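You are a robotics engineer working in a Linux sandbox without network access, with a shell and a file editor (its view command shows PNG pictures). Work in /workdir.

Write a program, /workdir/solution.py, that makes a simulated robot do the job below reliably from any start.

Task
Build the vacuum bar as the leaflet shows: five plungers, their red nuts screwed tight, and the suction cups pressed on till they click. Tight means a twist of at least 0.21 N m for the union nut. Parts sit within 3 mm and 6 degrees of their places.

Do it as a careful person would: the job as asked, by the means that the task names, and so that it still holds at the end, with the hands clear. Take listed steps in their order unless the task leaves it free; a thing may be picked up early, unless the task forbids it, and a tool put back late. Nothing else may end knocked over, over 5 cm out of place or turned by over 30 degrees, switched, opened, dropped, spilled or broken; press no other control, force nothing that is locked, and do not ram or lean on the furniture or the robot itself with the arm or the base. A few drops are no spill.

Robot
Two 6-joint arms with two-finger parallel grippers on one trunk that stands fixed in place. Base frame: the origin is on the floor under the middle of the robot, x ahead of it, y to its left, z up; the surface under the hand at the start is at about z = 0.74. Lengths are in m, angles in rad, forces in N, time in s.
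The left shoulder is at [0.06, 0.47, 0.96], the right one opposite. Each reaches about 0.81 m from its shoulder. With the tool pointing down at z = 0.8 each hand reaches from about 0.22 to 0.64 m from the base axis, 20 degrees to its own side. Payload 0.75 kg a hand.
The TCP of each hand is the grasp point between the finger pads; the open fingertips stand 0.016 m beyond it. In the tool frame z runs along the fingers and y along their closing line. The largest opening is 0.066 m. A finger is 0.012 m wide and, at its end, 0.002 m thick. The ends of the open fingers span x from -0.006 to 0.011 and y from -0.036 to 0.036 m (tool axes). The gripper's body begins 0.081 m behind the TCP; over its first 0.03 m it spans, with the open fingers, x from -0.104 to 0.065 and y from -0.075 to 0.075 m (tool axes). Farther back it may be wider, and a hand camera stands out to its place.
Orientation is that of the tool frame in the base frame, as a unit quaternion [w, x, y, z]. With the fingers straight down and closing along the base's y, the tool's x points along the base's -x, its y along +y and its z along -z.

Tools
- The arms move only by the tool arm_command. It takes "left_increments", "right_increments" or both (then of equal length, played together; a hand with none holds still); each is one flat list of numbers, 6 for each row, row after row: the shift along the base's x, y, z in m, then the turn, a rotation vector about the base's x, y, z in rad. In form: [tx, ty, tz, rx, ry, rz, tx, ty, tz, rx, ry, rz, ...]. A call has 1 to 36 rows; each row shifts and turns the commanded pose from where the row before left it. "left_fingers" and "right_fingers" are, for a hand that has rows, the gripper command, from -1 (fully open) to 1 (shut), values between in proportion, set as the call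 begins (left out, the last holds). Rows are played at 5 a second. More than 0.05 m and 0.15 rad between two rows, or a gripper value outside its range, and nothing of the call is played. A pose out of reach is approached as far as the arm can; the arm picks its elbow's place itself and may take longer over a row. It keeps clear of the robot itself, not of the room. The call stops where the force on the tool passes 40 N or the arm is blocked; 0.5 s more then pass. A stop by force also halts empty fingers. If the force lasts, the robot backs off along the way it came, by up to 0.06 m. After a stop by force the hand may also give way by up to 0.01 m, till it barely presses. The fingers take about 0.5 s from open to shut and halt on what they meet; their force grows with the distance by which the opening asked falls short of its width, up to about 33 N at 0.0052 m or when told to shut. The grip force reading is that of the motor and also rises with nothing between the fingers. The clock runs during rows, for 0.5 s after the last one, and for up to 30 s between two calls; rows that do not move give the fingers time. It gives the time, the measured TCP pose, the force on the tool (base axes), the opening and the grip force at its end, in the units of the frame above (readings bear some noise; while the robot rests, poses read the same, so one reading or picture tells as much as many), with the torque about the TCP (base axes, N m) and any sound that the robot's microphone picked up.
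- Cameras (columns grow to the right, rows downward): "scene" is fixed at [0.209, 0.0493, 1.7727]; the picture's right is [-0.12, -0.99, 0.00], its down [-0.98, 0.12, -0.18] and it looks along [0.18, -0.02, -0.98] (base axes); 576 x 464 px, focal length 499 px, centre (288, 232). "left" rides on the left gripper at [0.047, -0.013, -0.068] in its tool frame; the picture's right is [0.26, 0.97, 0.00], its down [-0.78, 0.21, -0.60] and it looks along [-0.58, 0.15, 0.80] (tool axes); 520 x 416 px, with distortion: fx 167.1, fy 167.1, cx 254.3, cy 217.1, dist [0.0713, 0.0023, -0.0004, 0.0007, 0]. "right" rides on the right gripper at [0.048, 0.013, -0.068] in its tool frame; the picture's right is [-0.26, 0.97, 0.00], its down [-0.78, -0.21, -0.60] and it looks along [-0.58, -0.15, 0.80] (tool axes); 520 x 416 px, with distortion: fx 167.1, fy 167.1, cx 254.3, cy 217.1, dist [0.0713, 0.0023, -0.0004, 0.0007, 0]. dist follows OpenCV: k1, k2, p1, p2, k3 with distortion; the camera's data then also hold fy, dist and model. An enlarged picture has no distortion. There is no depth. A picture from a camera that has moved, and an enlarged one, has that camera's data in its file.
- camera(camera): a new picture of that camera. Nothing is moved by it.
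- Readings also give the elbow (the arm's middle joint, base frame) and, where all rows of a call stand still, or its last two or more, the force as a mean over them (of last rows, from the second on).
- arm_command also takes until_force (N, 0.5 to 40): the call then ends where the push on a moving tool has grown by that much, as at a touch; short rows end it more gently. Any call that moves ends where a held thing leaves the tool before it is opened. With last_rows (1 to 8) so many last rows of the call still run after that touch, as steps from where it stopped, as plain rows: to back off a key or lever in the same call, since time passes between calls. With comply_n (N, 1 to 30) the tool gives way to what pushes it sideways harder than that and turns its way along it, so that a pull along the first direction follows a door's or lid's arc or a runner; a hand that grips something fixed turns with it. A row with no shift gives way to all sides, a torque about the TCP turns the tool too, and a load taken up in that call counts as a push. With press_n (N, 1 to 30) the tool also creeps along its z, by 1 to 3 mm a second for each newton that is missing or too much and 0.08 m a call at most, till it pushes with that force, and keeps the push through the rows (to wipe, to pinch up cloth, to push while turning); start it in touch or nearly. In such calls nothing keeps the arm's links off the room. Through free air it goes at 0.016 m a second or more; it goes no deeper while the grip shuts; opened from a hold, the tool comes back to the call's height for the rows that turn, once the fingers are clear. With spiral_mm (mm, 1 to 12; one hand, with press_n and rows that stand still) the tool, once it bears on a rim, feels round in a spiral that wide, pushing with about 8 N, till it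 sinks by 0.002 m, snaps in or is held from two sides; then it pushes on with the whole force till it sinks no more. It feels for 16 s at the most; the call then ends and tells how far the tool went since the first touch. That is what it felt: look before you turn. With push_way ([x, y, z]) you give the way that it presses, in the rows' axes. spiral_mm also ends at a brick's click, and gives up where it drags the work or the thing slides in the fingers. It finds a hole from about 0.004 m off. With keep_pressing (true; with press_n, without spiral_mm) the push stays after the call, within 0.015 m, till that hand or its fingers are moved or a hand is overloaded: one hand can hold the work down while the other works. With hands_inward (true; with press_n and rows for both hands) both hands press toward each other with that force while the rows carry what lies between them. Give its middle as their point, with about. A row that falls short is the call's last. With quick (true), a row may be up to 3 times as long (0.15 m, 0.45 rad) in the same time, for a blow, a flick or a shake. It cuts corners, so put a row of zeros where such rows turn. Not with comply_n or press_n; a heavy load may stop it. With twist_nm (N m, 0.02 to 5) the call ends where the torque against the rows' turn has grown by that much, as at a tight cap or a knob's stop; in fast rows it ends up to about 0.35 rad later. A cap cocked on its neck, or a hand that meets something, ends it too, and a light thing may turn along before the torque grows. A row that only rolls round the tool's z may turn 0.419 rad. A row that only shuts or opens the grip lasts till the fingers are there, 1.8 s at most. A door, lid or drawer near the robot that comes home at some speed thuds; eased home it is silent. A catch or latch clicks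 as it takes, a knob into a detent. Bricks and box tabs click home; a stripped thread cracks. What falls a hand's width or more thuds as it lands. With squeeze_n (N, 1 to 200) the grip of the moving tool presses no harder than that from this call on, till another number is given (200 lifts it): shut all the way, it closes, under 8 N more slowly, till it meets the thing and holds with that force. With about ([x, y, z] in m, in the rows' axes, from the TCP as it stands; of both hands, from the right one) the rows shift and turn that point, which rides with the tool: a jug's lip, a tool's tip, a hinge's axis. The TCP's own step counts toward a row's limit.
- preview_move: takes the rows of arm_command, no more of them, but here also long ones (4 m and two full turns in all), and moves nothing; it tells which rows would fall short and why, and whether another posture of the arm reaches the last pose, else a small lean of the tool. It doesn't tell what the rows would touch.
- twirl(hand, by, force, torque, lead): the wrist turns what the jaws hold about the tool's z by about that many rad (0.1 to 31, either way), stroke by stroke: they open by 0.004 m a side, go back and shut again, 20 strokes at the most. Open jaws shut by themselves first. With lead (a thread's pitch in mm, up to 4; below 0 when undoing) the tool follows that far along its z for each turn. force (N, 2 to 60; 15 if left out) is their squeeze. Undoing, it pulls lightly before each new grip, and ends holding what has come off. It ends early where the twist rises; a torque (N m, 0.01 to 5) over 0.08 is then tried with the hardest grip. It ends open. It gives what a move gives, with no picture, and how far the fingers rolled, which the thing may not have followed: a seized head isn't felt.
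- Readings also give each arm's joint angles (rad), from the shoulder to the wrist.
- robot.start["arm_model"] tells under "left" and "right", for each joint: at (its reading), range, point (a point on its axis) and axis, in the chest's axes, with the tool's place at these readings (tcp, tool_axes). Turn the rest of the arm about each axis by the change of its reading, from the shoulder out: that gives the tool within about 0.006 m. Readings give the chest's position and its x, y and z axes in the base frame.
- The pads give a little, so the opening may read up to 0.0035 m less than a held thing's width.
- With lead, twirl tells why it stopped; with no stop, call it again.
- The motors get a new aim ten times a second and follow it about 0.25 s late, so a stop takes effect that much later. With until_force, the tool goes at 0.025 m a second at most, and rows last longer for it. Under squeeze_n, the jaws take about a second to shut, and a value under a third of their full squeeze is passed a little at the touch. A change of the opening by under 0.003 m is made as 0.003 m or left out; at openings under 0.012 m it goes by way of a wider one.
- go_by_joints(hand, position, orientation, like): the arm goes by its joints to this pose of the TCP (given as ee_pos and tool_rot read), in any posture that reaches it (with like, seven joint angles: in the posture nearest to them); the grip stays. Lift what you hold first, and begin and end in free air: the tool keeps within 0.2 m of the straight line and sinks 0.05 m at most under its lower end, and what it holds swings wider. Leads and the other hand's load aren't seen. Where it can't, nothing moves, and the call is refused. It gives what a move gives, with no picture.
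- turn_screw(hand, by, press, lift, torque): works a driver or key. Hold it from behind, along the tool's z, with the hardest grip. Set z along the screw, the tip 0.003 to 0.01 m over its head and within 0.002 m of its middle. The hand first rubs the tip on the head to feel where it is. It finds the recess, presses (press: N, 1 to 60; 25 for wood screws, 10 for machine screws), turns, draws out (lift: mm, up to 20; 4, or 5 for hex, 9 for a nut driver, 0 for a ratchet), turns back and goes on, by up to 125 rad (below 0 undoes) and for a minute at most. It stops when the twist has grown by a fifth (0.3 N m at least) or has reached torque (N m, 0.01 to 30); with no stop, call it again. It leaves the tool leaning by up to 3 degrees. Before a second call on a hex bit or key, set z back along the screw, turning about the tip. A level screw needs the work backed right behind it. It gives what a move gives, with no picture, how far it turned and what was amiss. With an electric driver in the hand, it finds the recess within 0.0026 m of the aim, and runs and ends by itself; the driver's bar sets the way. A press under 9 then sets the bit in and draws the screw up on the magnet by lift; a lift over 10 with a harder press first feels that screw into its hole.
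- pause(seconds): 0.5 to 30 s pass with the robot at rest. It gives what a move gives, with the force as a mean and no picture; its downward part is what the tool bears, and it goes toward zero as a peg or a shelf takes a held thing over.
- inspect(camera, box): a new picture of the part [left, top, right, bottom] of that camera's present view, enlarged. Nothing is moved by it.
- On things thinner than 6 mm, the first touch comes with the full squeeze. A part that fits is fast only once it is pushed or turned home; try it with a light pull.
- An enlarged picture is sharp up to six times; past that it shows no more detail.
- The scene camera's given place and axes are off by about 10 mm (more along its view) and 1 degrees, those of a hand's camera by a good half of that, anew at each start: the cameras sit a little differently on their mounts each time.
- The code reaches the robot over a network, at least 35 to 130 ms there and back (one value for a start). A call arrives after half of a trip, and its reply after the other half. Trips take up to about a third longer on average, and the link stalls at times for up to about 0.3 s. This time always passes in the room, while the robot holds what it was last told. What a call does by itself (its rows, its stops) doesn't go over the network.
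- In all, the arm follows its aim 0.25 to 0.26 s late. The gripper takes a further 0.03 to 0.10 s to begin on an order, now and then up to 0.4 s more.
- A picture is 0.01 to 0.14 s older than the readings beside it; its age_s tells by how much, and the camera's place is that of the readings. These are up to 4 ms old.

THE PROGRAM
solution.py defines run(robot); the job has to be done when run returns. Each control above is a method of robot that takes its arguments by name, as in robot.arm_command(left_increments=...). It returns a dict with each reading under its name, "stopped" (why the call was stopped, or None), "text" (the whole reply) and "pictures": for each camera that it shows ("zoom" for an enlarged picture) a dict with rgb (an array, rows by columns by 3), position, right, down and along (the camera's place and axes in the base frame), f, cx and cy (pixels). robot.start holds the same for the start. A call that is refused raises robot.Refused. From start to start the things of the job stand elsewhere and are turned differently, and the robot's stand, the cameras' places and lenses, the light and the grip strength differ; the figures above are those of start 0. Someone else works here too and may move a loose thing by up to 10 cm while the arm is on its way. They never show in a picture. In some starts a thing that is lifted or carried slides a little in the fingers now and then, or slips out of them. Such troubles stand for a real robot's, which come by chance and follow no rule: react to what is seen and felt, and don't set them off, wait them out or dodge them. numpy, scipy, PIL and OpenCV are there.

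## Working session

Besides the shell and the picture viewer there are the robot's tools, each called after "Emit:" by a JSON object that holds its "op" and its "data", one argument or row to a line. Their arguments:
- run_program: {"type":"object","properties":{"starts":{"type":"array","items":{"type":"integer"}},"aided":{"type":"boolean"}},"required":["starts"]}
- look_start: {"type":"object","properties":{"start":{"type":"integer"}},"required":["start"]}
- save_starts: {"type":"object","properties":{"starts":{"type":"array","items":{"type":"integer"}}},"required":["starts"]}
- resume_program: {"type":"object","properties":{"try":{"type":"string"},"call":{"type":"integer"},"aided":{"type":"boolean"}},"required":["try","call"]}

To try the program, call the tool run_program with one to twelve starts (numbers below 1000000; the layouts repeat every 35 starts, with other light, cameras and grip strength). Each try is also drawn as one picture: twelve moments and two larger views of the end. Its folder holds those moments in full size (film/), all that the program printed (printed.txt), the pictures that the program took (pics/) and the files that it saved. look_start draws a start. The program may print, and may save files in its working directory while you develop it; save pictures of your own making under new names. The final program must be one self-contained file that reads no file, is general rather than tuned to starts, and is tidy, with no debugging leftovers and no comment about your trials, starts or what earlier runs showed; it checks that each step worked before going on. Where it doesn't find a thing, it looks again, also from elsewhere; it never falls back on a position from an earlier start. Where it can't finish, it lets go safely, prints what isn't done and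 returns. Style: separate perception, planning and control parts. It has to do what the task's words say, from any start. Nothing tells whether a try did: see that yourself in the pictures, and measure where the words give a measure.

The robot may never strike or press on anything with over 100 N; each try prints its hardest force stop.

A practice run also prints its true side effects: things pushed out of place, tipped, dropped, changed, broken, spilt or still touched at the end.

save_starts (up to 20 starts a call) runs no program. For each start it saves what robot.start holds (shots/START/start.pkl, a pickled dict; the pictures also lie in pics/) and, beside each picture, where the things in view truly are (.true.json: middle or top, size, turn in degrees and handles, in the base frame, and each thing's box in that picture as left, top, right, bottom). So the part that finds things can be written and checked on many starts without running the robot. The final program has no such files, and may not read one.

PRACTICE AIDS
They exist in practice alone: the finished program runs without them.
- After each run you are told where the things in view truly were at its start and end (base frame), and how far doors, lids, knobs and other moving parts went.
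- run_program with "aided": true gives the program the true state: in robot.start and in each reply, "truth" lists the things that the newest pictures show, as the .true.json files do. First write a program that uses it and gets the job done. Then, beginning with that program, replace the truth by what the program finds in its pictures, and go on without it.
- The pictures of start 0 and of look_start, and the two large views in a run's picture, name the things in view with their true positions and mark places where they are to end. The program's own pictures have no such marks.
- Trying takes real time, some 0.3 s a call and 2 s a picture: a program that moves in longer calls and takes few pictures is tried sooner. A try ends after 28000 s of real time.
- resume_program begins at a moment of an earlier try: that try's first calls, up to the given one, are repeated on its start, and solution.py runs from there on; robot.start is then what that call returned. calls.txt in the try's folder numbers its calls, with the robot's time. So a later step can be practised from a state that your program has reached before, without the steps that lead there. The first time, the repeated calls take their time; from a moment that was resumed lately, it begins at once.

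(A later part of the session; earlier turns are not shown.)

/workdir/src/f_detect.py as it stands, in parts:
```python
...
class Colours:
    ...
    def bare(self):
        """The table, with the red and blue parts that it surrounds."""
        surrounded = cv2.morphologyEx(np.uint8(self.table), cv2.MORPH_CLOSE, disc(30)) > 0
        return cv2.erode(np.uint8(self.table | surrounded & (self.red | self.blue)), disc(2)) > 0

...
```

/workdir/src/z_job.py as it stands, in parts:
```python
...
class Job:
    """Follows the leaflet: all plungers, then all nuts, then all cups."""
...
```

```bash
cd /workdir; ls; ls src; wc -l src/*; cat build.sh
```

```text
__pycache__
an_bar.py
an_bundle.py
an_cal.py
an_cmd.py
an_cup.py
an_dims.py
an_dims2.py
an_e.py
an_e2.py
an_e3.py
an_e4.py
an_end.py
an_finger.py
an_fric.py
an_hand.py
an_j.py
an_j2.py
an_j3.py
an_j4.py
an_j5.py
an_low.py
an_nut.py
an_nut2.py
an_nut3.py
an_nut4.py
an_off.py
an_off2.py
an_off3.py
an_pnp.py
an_pose.py
an_rect.py
an_stiff.py
an_tw.py
build.sh
ck.py
dev.py
e1.py
e2.py
e3.py
e4.py
e5.py
ed.py
explib.py
harness.py
kin.py
lg
lint.py
mont.py
offline.py
pics
plot.py
py
rec.py
rec2.py
rep.py
runs
shots
showpic.py
snap.py
solution.py
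src
start0
t2.py
t3.py
t4.py
t5.py
t6.py
t7.py
t8.py
t_plan.py
tmp
w.py
x1.py
x2.py
x3.py
x3lib.py
x4.py
x5.py
x6.py
x_drop.py
x_fall.py
x_rec.py
x_survey.py
y1.py
a_base.py
b_view.py
c_shapes.py
d_dims.py
e_fit.py
f_detect.py
g_arm.py
h_world.py
i_eye.py
k_plan.py
m_control.py
p_skills.py
z_job.py
   153 src/a_base.py
    70 src/b_view.py
   156 src/c_shapes.py
    32 src/d_dims.py
   207 src/e_fit.py
   123 src/f_detect.py
    80 src/g_arm.py
   249 src/h_world.py
   267 src/i_eye.py
   400 src/k_plan.py
   163 src/m_control.py
   408 src/p_skills.py
   157 src/z_job.py
  2465 total
#!/bin/sh
# build.sh -> final program;  build.sh exp.py -> program + harness + experiment
cd /workdir
if [ -n "$1" ]; then cat src/[a-z]_*.py harness.py "$@" > solution.py; else cat src/[a-z]_*.py > solution.py; fi
python3 -m py_compile solution.py && wc -l solution.py
```

```bash
cd /workdir; cat w.py; cat x_rec.py; cat harness.py | head -150
```

```text
# ---------------- logging wrapper ----------------
def _fmt(v):
    if isinstance(v, Part): return 'Part(%s)' % v.shape.name
    if isinstance(v, Fitting): return 'Fit(%s,%d,%.1f)' % (v.shape.name, v.stack.number, v.level * 1000)
    if isinstance(v, Stack): return 'Stack(%d,%d)' % (v.number, len(v.parts))
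    if isinstance(v, Body): return 'Body(%s,%s,%s)' % (v.shape.name, v.foot * 1000, (v.axis / DEG).round(1))
    if isinstance(v, Shape): return v.name
    if isinstance(v, Pose): return 'Pose(%s)' % (v.p * 1000)
    if isinstance(v, (float, np.floating)): return '%.4g' % v
    if isinstance(v, (tuple, list)): return '(' + ','.join(_fmt(x) for x in v[:6]) + ')'
    if isinstance(v, np.ndarray): return 'arr%s' % (v.shape,) if v.size > 6 else str(v.round(3).tolist())
    if callable(v) or isinstance(v, (View, Fit)): return '.'
    return str(v)
DEPTH = [0]
def trace(cls, name, before=True, after=None):
    f = getattr(cls, name)
    @functools.wraps(f)
    def g(self, *a, **k):
        who = getattr(self, 'name', None) or getattr(getattr(self, 'hand', None), 'name', ' ')
        head = ' ' * DEPTH[0] + who[0] + '.' + name + _fmt(a)
        if before: log(head); DEPTH[0] += 1
        try: r = f(self, *a, **k)
        finally:
            if before: DEPTH[0] -= 1
        if not before or r is not None or after: log(head if not before else ' ' * DEPTH[0] + name, '->', _fmt(r), after(self, r, *a) if after else '')
        return r
    setattr(cls, name, g)
for _n in [n for n in vars(Worker) if n[0] != '_' and callable(getattr(Worker, n)) and n not in ('view_pose', 'holding', 'level', 'travel', 'rise', 'confirm', 'check_held', 'check_grip', 'tight', 'fitting_pose', 'sink', 'turn', 'check_top', 'sight_top', 'seize', 'release', 'park', 'look_from', 'cup_on_tip', 'turn_upright')]: trace(Worker, _n)
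for _n in ('next_move', 'early_move', 'strokes', 'regrasp'): trace(Planner, _n, False)
trace(Job, 'recover', False)
trace(Worker, 'cup_on_tip', False, lambda s, r, st, *a: 'aside %s' % ((s.hand.pose.out(s.hand.held.foot) - s.world.body(st).foot) * 1000))
def _held(s, r, *a):
    h = s.hand.held
    return 'pinch %s axis %s sq %.2f tilt %s' % ((h.point(h.shape.grip_height) - PINCH) * 1000, np.array([lean_of(h), h.axis[1]]) / DEG, length(h.squash), (s.hand.pose.R @ h.axis)[:2] / DEG) + ' ' + SCORE[0] if h else ''
def _world(s, r, *a):
    w = s.world
    return '%s bar %s %s off %s tz %.1f' % (''.join(p.shape.name[0] for p in w.loose), w.state[w.bar] * [1000, 1000, 1 / DEG], w.bar_sure, w.offsets(s.hand.name) / DEG, w.table_z * 1000)
trace(Eye, 'sight_held', False, _held)
trace(Eye, 'scan', False, _world)
trace(Eye, 'calibrate', False, lambda s, r: s.world.state[s.world.slots[s.hand.name][18:21]] * 1000)
trace(Eye, 'adopt', False, lambda s, r, *a: _fmt(s.world.body(s.world.loose[-1])) + ' %.2f' % a[0].score)
trace(Eye, 'sight_top', False, lambda s, r, st, *a: '%s tilt %.1f %s bar %s' % (_fmt(st.parts[-1]), st.parts[-1].tilt / DEG, ' '.join(SCORE[2::-1]), s.world.state[s.world.bar] * [1000, 1000, 1 / DEG]))
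_believable = Eye.believable
SCORE = ['']
def believable(self, fit, *a):
    SCORE[:] = ['%.2f/%.2f' % (fit.score, fit.share) if fit else 'nofit'] + SCORE[:2]
    return _believable(self, fit, *a)
Eye.believable = believable
_sight = Eye.sight
def sight(self, thing, *a, **k):
    b = self.world.body(thing).foot - self.hand.pose.out(PINCH)
    r = _sight(self, thing, *a, **k)
    log(' ' * DEPTH[0] + 'sight', _fmt(thing), r, SCORE[0], 'rel', (self.world.body(thing).foot - self.hand.pose.out(PINCH)) * 1000, 'chg', (self.world.body(thing).foot - self.hand.pose.out(PINCH) - b) * 1000)
    return r
Eye.sight = sight
_play = Hand.play
GOAL = [None]
def play(self, path, *a, **k):
    GOAL[0] = self.arm.pose(path[-1])
    return _play(self, path, *a, **k)
Hand.play = play
_command = Hand.command
def command(self, rows, gap=None, **o):
    _command(self, rows, gap, **o); r = self.reply; P = self.pose
    e = '' if GOAL[0] is None else 'e %s' % ((P.out(PINCH) - GOAL[0].out(PINCH)) @ about_z(self.angles[0]) * 1000); GOAL[0] = None
    log(' ' * DEPTH[0] + '.', self.name[0], 't%.0f n%d' % (r['t'], len(rows)), 'p', P.out(PINCH) * 1000, e, 'az %.0f' % (azimuth_of(P.R[:, 1]) / DEG), 'F', self.reading('contact_force'), 'T %.2f gap %.1f' % (self.twist, self.gap * 1000), r['stopped'] or '', r.get('heard') or '', 'REACH' if 'out of reach' in r['text'] else '', ' '.join('%s=%s' % kv for kv in o.items()))
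Hand.command = command
_step = Job.step
def step(self):
    if not self.survey: checkpoint(self, 't %.0f %s' % (max(w.hand.reply['t'] for w in self.workers.values()), [len(s.parts) for s in self.world.stacks]))
    return _step(self)
Job.step = step
_print = print
SAID = []
def print(*a):
    log('PRINT', *a); SAID.append(' '.join(map(str, a)))
    if SAID[-1].startswith('Going') and SAID.count(SAID[-1]) > 5: raise RuntimeError('stuck')
    if not SAID[-1].startswith('Going'): _print(*a)
_run = run
RESUME = None
def _go(robot):
    if RESUME:
        job = restore(RESUME, robot)
        Job.__new__ = lambda cls, *a: job
        Job.__init__ = lambda self, *a: None
    _run(robot)
    log('END'); _print(len(SAID), 'mishaps')
run = guarded(_go)
# ---------------- recovery test (practice only): lets go of parts in the lift ----------------
_send = Hand.send
FALL = {'armed': False, 'left': {PLUNGER: 4, NUT: 0, CUP: 0}, 'origins': [], 'until': 1}
def send(self, rows, **o):
    rows = np.round(rows, 4)
    if 'rng' not in FALL:
        FALL['rng'] = np.random.default_rng(int(abs(self.robot.start['left_ee_pos'][0]) * 1e4 + abs(self.robot.start['right_ee_pos'][1]) * 1e7))
    if FALL['armed'] and self.held is not None and np.sum(rows[:, 2]) > 0.07:
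        FALL['armed'] = False; FALL['left'][self.held.shape] -= 1
        h = FALL['rng'].uniform(0.05, 0.10); z = np.cumsum(rows[:, 2]); k = int(np.argmin(np.abs(z - h))) + 1
        _send(self, rows[:k]); log('DROPPING', self.held.shape.name, self.pose.p * 1000)
        _send(self, rows[k:] if k < len(rows) else np.zeros((2, 6)), gap=self.gap + 8 * MM); _send(self, np.zeros((3, 6)), gap=0)
        self.guess_aim()
        raise Mishap('test drop %s %d' % (self.held.shape.name, FALL['left'][self.held.shape]))
    return _send(self, rows, **o)
Hand.send = send
_pick = Worker.pick
def pick(self, part, lean):
    FALL['armed'] = FALL['left'][part.shape] > 0 and self.world.body(part).upright and lean is not None
    try: return _pick(self, part, lean)
    finally: FALL['armed'] = False
Worker.pick = pick
trace(Planner, 'rescue', False)
_step2 = Job.step
def step(self):
    if all(len(s.parts) >= FALL['until'] and s.parts[-1].fast for s in self.world.stacks): log('PHASE DONE'); return False
    return _step2(self)
Job.step = step
# ---------------- development harness ----------------
import pickle, time, traceback, os, sys
np.set_printoptions(precision=1, suppress=True, linewidth=220, formatter={'float': lambda v: '%.1f' % v})
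_LOG = open('out.txt', 'w')
CALLS = [0]
def log(*a):
    _LOG.write('[%d] ' % CALLS[0] + ' '.join(('%.2f' % v if isinstance(v, float) else str(v)) for v in a) + '\n'); _LOG.flush()
class Spy:
    def __init__(s, robot):
        s.robot = robot; s.start = robot.start; s.Refused = robot.Refused; s.f = open('log.pkl', 'wb'); s.truth = robot.start.get('truth')
        pickle.dump(('start', {}, robot.start), s.f)
    def __getattr__(s, name):
        if name.startswith('__'): raise AttributeError(name)
        def call(**kw):
            r = getattr(s.robot, name)(**kw); CALLS[0] += 1
            q = dict(r); q['pictures'] = {c: {k: v for k, v in p.items() if k != 'rgb'} for c, p in r.get('pictures', {}).items()}
            pickle.dump((name, kw, q), s.f); s.f.flush()
            if r.get('truth'): s.truth = r['truth']
            return r
        return call
def overlay(view, bodies, hidden=None, size=300, text=''):
    px = [Outline(view, b, hidden).pixels for b in bodies]; A = np.vstack(px)
    if not len(A): return
    c = (A.min(0) + A.max(0)) / 2; r = (A.max(0) - A.min(0)).max() * 0.65 + 8
    s = size / 2 / r; M = np.array([[-s, 0, size / 2 + s * c[0]], [0, -s, size / 2 + s * c[1]]])
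    im = cv2.warpAffine((255 * (view.rgb[..., ::-1] / 255.) ** 0.75).astype(np.uint8), M, (size, size), flags=cv2.INTER_CUBIC)
    for p in -A * s + M[:, 2]: cv2.circle(im, tuple(np.round(p * 16).astype(int)), 10, (255, 0, 255), -1, cv2.LINE_AA, 4)
    cv2.putText(im, text, (2, 12), 0, 0.42, (0, 255, 255), 1, cv2.LINE_AA)
    return im
_locate = locate
_N = [0]
def locate(view, guesses, reach, depth_spread, lean_spread=0.0, hidden=None, **kw):
    fit = _locate(view, guesses, reach, depth_spread, lean_spread, hidden, **kw)
    if fit is not None and view.f > 200:
        _N[0] += 1
        im = overlay(view, [fit.body], hidden, text='%d %s %.2f %.2f' % (CALLS[0], fit.body.shape.name, fit.score, fit.share))
        if im is not None: cv2.imwrite('fit_%04d_%04d.jpg' % (CALLS[0], _N[0]), im)
    return fit
def show(hand, tag='', goal=None):
    r = hand.reply; P = hand.pose
    e = '' if goal is None else 'miss %s %s' % (P.step_to(goal)[:3] * 1000, P.step_to(goal)[3:] / DEG)
    log(tag, hand.name[0], 'p', P.p * 1000, e, 'F', hand.reading('contact_force'), 'Tz %.2f' % (hand.reading('wrist_torque') @ P.R[:, 2]), 'gap %.1f' % (hand.gap * 1000), 'gf', r[hand.name + '_finger_force'], r['stopped'] or '', *[k + '=' + str(v) for k, v in r.items() if not k.startswith(('left_', 'right_', 'chest', 'pictures', 'text', 'stopped', 'truth', 'left joints', 'right joints', 'arm_model'))])
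class _Keep(pickle.Pickler):
    def persistent_id(s, o):
        if isinstance(o, Spy): return 'robot'
        if isinstance(o, Shape): return o.name
        if isinstance(o, type) and o.__name__ == 'Refused': return 'Refused'
    def reducer_override(s, o):
        if isinstance(o, type) and globals().get(o.__name__) is o and o.__module__ == __name__: return (eval, ('__import__("builtins").SOL[%r]' % o.__name__,))
        return NotImplemented
def checkpoint(obj, tag):
    with open('state_%d.pkl' % CALLS[0], 'wb') as f: _Keep(f).dump((CALLS[0], obj))
    log('CHECKPOINT', tag)
def restore(path, robot):
    import builtins; builtins.SOL = globals()
    u = pickle.Unpickler(open(path, 'rb'))
    class U(pickle.Unpickler):
        def persistent_load(s, k): return robot if k == 'robot' else robot.Refused if k == 'Refused' else {x.name: x for x in (PLUNGER, NUT, CUP, SOCKET)}[k]
    CALLS[0], obj = U(open(path, 'rb')).load()
    return obj
def guarded(f):
    def run(robot):
        try: f(Spy(robot))
        except Exception: log('CRASH', traceback.format_exc()); print('crash')
    return run
```

```bash
cd /workdir; cp -r src tmp/src_v8
cat src/a_base.py src/b_view.py src/c_shapes.py src/d_dims.py
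```

```text
"""Builds the vacuum bar: five plungers, five union nuts, five suction cups.

Parts of this file: geometry, perception, estimation, planning, control, job.
Lengths are in metres and angles in radians unless a name says otherwise.
"""
import contextlib
import copy
import functools
import itertools

import cv2
import numpy as np
from scipy.optimize import linear_sum_assignment
from scipy.spatial.transform import Rotation

MM = 0.001
DEG = np.pi / 180
X, Y, UP = np.eye(3)
HANDS = ("left", "right")
TABLE_Z = 0.74
MAX_GAP = 66 * MM


class Mishap(Exception):
    """A step didn't go as planned; the job can look again and go on."""


class Unfinished(Exception):
    """The job can't be finished."""


# ======================================================================
# Geometry
# ======================================================================

def unit(v):
    v = np.asarray(v, float)
    return v / np.maximum(np.linalg.norm(v, axis=-1, keepdims=True), 1e-12)


def length(v):
    return float(np.linalg.norm(v))


def cross(a, b):
    return np.array([a[1] * b[2] - a[2] * b[1], a[2] * b[0] - a[0] * b[2], a[0] * b[1] - a[1] * b[0]])


def rot(vector):
    """Rotation matrix of a rotation vector."""
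    return cv2.Rodrigues(np.asarray(vector, float))[0]


def rotvec(matrix):
    return Rotation.from_matrix(matrix).as_rotvec()


def rot_between(a, b):
    """The smallest rotation that takes direction a to direction b."""
    axis = cross(a, b)
    return rot(unit(axis) * np.arctan2(length(axis), np.dot(a, b)))


def angle_between(a, b):
    return float(np.arctan2(length(cross(a, b)), np.dot(a, b)))


def wrap(angle):
    return (angle + np.pi) % (2 * np.pi) - np.pi


def heading(azimuth):
    return np.array([np.cos(azimuth), np.sin(azimuth), 0.0])


def leaning(tilt, azimuth):
    return np.sin(tilt) * heading(azimuth) + np.cos(tilt) * UP


def circle(count):
    return np.array([heading(turn) for turn in np.arange(count) * 2 * np.pi / count])


def azimuth_of(v):
    return float(np.arctan2(v[1], v[0]))


def across(axis):
    """Two unit vectors at right angles to the axis and to each other."""
    first = unit(cross(axis, np.eye(3)[np.argmin(np.abs(axis))]))
    return first, cross(axis, first)


def axes_of(first, second):
    """Right-handed axes: one along first, one as near to second as can be."""
    third = unit(cross(first, second))
    return np.c_[first, cross(third, first), third]


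def about_y(angle):
    c, s, zero = np.cos(angle), np.sin(angle), 0 * angle
    return np.moveaxis(np.array([[c, zero, s], [zero, zero + 1, zero], [-s, zero, c]]), (0, 1), (-2, -1))


def about_z(angle):
    c, s, zero = np.cos(angle), np.sin(angle), 0 * angle
    return np.moveaxis(np.array([[c, -s, zero], [s, c, zero], [zero, zero, zero + 1]]), (0, 1), (-2, -1))


def disc(radius):
    """A round structuring element; the radius is in cells."""
    return cv2.getStructuringElement(cv2.MORPH_ELLIPSE, (2 * int(round(radius)) + 1,) * 2)


class Pose:
    """A rigid placement: position p and axes R (as columns)."""

    def __init__(self, p, R):
        self.p, self.R = np.asarray(p, float), np.asarray(R, float)

    def __matmul__(self, other):
        return Pose(self.p + self.R @ other.p, self.R @ other.R)

    def inverse(self):
        return Pose(-self.R.T @ self.p, self.R.T)

    def out(self, points):
        """Points given in this frame, in the outer frame."""
        return np.asarray(points) @ self.R.T + self.p

    def into(self, points):
        """Points given in the outer frame, in this frame."""
        return (np.asarray(points) - self.p) @ self.R

    def shifted(self, step):
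        return Pose(self.p + step, self.R)

    def turned(self, vector, about):
        turn = rot(vector)
        return Pose(about + turn @ (self.p - about), turn @ self.R)

    def nudged(self, change):
        """Shifted by change[:3] and turned by change[3:], both in its own axes."""
        return self @ Pose(change[:3], rot(change[3:]))

    def step_to(self, other):
        return np.r_[other.p - self.p, rotvec(other.R @ self.R.T)]

    def toward(self, other, share):
        step = self.step_to(other) * share
        return Pose(self.p + step[:3], rot(step[3:]) @ self.R)


# ======================================================================
# Perception: pictures and edges
# ======================================================================

class View:
    """One picture with its camera. Pixel coordinates are array indices."""

    def __init__(self, picture, gains=1.0):
        self.rgb, self.gains = np.asarray(picture["rgb"], np.uint8), gains
        self.size = np.array(self.rgb.shape[1::-1])
        self.f = float(picture["f"])
        self.centre = np.array([picture["cx"], picture["cy"]], float) - 0.5
        self.dist = np.asarray(picture.get("dist", np.zeros(5)), float)
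        axes = np.array([picture["right"], picture["down"], picture["along"]]).T
        self.read_pose = Pose(picture["position"], Rotation.from_matrix(axes).as_matrix())
        self.smooth = cv2.GaussianBlur(self.rgb.astype(np.float32), (0, 0), 0.9)
        self.tone = 2 * np.sqrt(100 * (self.smooth + 8))  # evens out edges in light and shade

    def colours(self):
        return Colours(self.smooth * self.gains)

    def project(self, points):
        """Pixels of points that are given in the camera's frame."""
        points = np.asarray(points, float)
        xy = points[..., :2] / np.maximum(points[..., 2:], 1e-4)
        if self.dist.any():
            k1, k2, p1, p2 = self.dist[:4]
            x, y = xy[..., :1], xy[..., 1:]
            r2 = np.minimum(x * x + y * y, 9.0)
            skew = [2 * p1 * x * y + p2 * (r2 + 2 * x * x), p1 * (r2 + 2 * y * y) + 2 * p2 * x * y]
            xy = xy * (1 + k1 * r2 + k2 * r2 * r2) + np.concatenate(skew, -1)
        return xy * self.f + self.centre

    def ray(self, pixels):
        """Unit rays through pixels, in the camera's frame."""
        xy = (np.asarray(pixels, float) - self.centre) / self.f
        if self.dist.any():
            xy = cv2.undistortPoints(xy.reshape(-1, 1, 2), np.eye(3), self.dist).reshape(xy.shape)
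        return unit(np.concatenate([xy, np.ones_like(xy[..., :1])], -1))

    def contains(self, pixels, margin=2):
        return np.all((pixels >= margin) & (pixels <= self.size - 1 - margin), axis=-1)

    @staticmethod
    def sample(image, pixels):
        grid = np.asarray(pixels, np.float32)
        grid = grid.reshape(len(grid), -1, 2)
        values = cv2.remap(image, grid, None, cv2.INTER_LINEAR, borderMode=cv2.BORDER_REPLICATE)
        return values.reshape(np.shape(pixels)[:-1] + image.shape[2:])

    def edges(self, pixels, normals, reach, rising=False):
        """Offset along each normal to the nearest clear edge, and that edge's strength."""
        steps = np.arange(-reach - 1.0, reach + 1.01, 0.5)
        colours = self.sample(self.tone, pixels[:, None] + steps[:, None] * normals[:, None])
        change = colours[:, 2:] - colours[:, :-2]
        slope = np.maximum(change.sum(-1), 0) / 3 ** 0.5 if rising else np.linalg.norm(change, axis=-1)
        before, here, after = slope[:, :-2], slope[:, 1:-1], slope[:, 2:]
        peaks = (here >= before) & (here > after)
        merit = peaks * np.sqrt(here) * np.exp(-(steps[2:-2] / reach) ** 2)
        best = np.arange(len(pixels)), merit.argmax(1)
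        bend = np.minimum(before[best] - 2 * here[best] + after[best], -1e-6)
        offset = steps[2:-2][best[1]] + 0.25 * np.clip((before[best] - after[best]) / bend, -1, 1)
        return offset, here[best] * peaks[best]


def robust_weights(residuals, scale):
    return 1 / (1 + (residuals / scale) ** 2) ** 2


# ======================================================================
# Perception: the round parts and their outlines
# ======================================================================

class Shape:
    """A body of revolution, given as (radius, height) corners in millimetres.

    Rims are the circles (radius, height) that show as edges; flanks are the
    stretches (radius, height, radius, height) that show against the background;
    its paint is a colour's name with a circle (radius, height) inside the stretch that has it.
    """
    CELL = 0.1 * MM

    def __init__(self, name, corners, rims, flanks, mark, paint=(None, 0, 0), tilts=(), waist=(0, 0), home=0,
                 slack=0.35):
        self.name = name
        self.rims = np.array(rims, float) * MM
        self.flanks = np.array(flanks, float) * MM
        self.mark = mark * MM  # height of the point that a picture tells best
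        self.colour, self.spot_radius, self.spot = paint[0], paint[1] * MM, paint[2] * MM
        self.tilts = np.multiply(tilts, DEG)  # at which it can rest on a table: upright, on its side, upside down
        self.grip_height, self.grip_width = np.multiply(waist, MM)  # where the fingers take it
        self.home = home * MM  # level of its foot above the bar, once it is fitted
        self.slack = slack * MM  # how far its true edges stray from the round ones
        self.corners = np.array(corners, float) * MM
        self.radius, self.height = self.corners.max(0)
        solid = np.zeros((int(self.height / self.CELL) + 21, int(self.radius / self.CELL) + 21), np.uint8)
        cv2.fillPoly(solid, [np.round(self.corners / self.CELL + [0, 10]).astype(np.int32)], 1)
        self.solid = cv2.erode(solid, np.ones((7, 7), np.uint8)).astype(bool)

    @functools.lru_cache(maxsize=64)
    def carrying(self, layers):
        """This shape with some (shape, level) layers on it, as one that shows the edges of those."""
        top, level = layers[-1]
        whole = copy.copy(top)
        whole.name, whole.mark, whole.spot = f"fitted {top.name}", level + top.mark, level + top.spot
        whole.rims = np.vstack([shape.rims + [0, level] for shape, level in layers])
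        whole.flanks = np.vstack([shape.flanks + [0, level, 0, level] for shape, level in layers])
        whole.radius, whole.height = whole.rims.max(0)
        whole.slack = max(shape.slack for shape, _ in layers)
        whole.solid = np.zeros((int(whole.height / self.CELL) + 40, int(whole.radius / self.CELL) + 40), bool)
        for shape, level in ((self, 0), *layers):
            rows, columns = shape.solid.shape
            whole.solid[int(level / self.CELL):][:rows, :columns] |= shape.solid
        return whole

    @property
    def ends(self):
        """The ways that its axis can point when it stands on a table."""
        return [leaning(tilt, 0) for tilt in self.tilts[::2]]

    def sides(self, count):
        """Some ways that its axis can point when it lies on a table."""
        return [leaning(self.tilts[1], azimuth) for azimuth in np.arange(count) * 2 * np.pi / count]

    def levelled(self, axis):
        """The nearest way that its axis can point on a bare table."""
        return leaning(self.tilts[np.abs(self.tilts - angle_between(axis, UP)).argmin()], azimuth_of(axis))

    def settled(self, axis):
        """How its axis truly points on a table, given roughly how. At an odd tilt, it is propped on something."""
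        levelled = self.levelled(axis)
        return levelled if angle_between(axis, levelled) < 11 * DEG or abs(axis[2]) > 0.8 else axis

    def level(self, axis, height=0.0):
        """How far a point of its axis is above a table that it touches."""
        up = np.asarray(axis)[..., 2:]
        radii, heights = self.corners.T
        return np.max(radii * np.sqrt(np.maximum(1 - up ** 2, 0)) + (height - heights) * up, -1)

    def blocks(self, points, eye):
        """Which points the body hides from the eye (all in the body's frame)."""
        reach = np.arange(0.4, 60, 0.5)[:, None] * MM
        along = points[:, None] + reach * unit(eye - points)[:, None]
        row = np.clip(np.round(along[..., 2] / self.CELL + 10), 0, self.solid.shape[0] - 1).astype(int)
        column = np.minimum(np.hypot(along[..., 0], along[..., 1]) / self.CELL, self.solid.shape[1] - 1).astype(int)
        return self.solid[row, column].any(1)

    def outline(self, eye, spacing):
        """Points and tangents of the edges that the eye sees, in the body's frame."""
        points, tangents = [], []
        for radius, height in self.rims:
            turn = np.linspace(0, 2 * np.pi, int(2 * np.pi * radius / spacing) + 4, endpoint=False)
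            points.append(np.c_[radius * np.cos(turn), radius * np.sin(turn), np.full(len(turn), height)])
            tangents.append(np.c_[-np.sin(turn), np.cos(turn), 0 * turn])
        for r0, z0, r1, z1 in self.flanks:
            grazing = (r0 + (r1 - r0) / (z1 - z0) * (eye[2] - z0)) / max(np.hypot(eye[0], eye[1]), 1e-6)
            if abs(grazing) >= 1:
                continue
            count = int((z1 - z0) * np.hypot(eye[0], eye[1]) / length(eye) / spacing) + 1
            share = (np.arange(count)[:, None] + 0.5) / count
            for side in (-1, 1):
                outward = heading(np.arctan2(eye[1], eye[0]) + side * np.arccos(grazing))
                low, high = r0 * outward + z0 * UP, r1 * outward + z1 * UP
                points.append(low + share * (high - low))
                tangents.append(np.tile(unit(high - low), (count, 1)))
        points, tangents = np.vstack(points), np.vstack(tangents)
        seen = ~self.blocks(points, eye)
        return points[seen], tangents[seen]


class Body:
    """A shape at a place: the middle of its foot and the direction of its axis.

    A soft body may be pressed flat: `squash` points along the pressure and is the share that it has lost.
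    """

    def __init__(self, shape, foot, axis=UP, squash=(0, 0, 0)):
        self.shape, self.foot, self.axis = shape, np.asarray(foot, float), unit(axis)
        self.squash = np.asarray(squash, float)

    def moved(self, mark, axis):
        return Body(self.shape, mark - self.shape.mark * unit(axis), axis, self.squash)

    def squashed(self, squash):
        return Body(self.shape, self.foot, self.axis, squash)

    def point(self, height):
        return self.foot + height * self.axis

    @property
    def mark(self):
        return self.point(self.shape.mark)

    @property
    def upright(self):
        return self.axis[2] > 0.9

    @property
    def lying(self):
        return abs(self.axis[2]) < 0.7

    @property
    def frame(self):
        return Pose(self.foot, np.c_[np.transpose(across(self.axis)), self.axis])

    def seen_from(self, pose):
        return self.placed_by(pose.inverse())

    def placed_by(self, pose):
        return Body(self.shape, pose.out(self.foot), pose.R @ self.axis, pose.R @ self.squash)

    @property
    def paint(self):
        """Some points that show its colour from all sides."""
        return self.frame.out(self.shape.spot_radius * circle(12) + self.shape.spot * UP)

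    def hides(self, points):
        """Which points it hides from an eye at the origin."""
        frame = self.frame
        eye, local = frame.into(np.zeros(3)), frame.into(points)
        rays = unit(eye - local)
        skip = np.maximum(np.sum((self.shape.height / 2 * UP - local) * rays, 1) - 30 * MM, 0)
        return self.shape.blocks(local + skip[:, None] * rays, eye)


PLUNGER = Shape(
    "plunger",
    corners=[(0, 0), (5, 0), (5.95, 0.7), (5.95, 15.8), (9, 16.3), (9, 17.8), (8.3, 18.7), (5.45, 18.7), (5.45, 37.5),
             (6, 37.5), (6, 48.7), (5.2, 49.8), (3.85, 49.8), (3.85, 56.9), (3, 57.8), (0, 57.8)],
    rims=[(5.95, 0.7), (9, 16.3), (9, 17.8), (8.3, 18.7), (6, 37.5), (6, 48.7), (3.85, 49.8), (3.85, 56.9), (3, 57.8)],
    flanks=[(5.95, 0.7, 5.95, 15.8), (6, 37.5, 6, 48.7), (3.85, 49.8, 3.85, 56.9)],
    mark=42, paint=("brass", 2, 54), tilts=(0, 95.6), waist=(43, 12), home=1.9)
NUT = Shape(
    "nut",
    corners=[(10, 0), (14.8, 0), (14.8, 13.7), (6.35, 13.7), (6.35, 9.7), (10, 9.7)],
    rims=[(10, 0), (14.8, 0), (14.8, 13.7), (6.35, 13.7), (6.35, 9.7)],
    flanks=[(14.8, 0, 14.8, 13.7)],
    mark=12, paint=("red", 11, 7), tilts=(0, 90, 180), waist=(7, 29.4), home=12, slack=0.7)
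CUP = Shape(
    "cup",
    corners=[(0, 0), (8.9, 0), (8.9, 10.6), (12.85, 12.6), (9.4, 15.1), (12.85, 17.6), (9.1, 19.8), (14.95, 24.7),
             (14.3, 24.8), (3.7, 21.2), (0, 21.2)],
    rims=[(8.9, 0), (12.85, 12.6), (12.85, 17.6), (14.95, 24.7), (3.7, 21.2)],
    flanks=[(8.9, 0, 8.9, 10.6), (9.1, 19.8, 14.95, 24.7)],
    mark=20, paint=("blue", 9, 15), tilts=(0, 80.5, 180), waist=(14, 30), home=51.5)
SOCKET = Shape(
    "socket",
    corners=[(6.35, 0), (9.6, 0), (9.6, 9.3), (9.8, 9.3), (9.6, 18), (6.35, 18)],
    rims=[(9.6, 0), (9.8, 9.3), (9.6, 18), (6.35, 18)],
    flanks=[(9.6, 0, 9.6, 9.3), (9.8, 9.3, 9.8, 17)], mark=16)
SNAG = Shape("snag", corners=[(0, 0), (3, 0), (3, 20), (0, 20)], rims=[(3, 20)], flanks=[], mark=0)  # felt, not seen
ORDER = (PLUNGER, NUT, CUP)  # as they go on a socket

BAR_TOP = 48 * MM  # above the table
SOCKET_PITCH = 70 * MM
```

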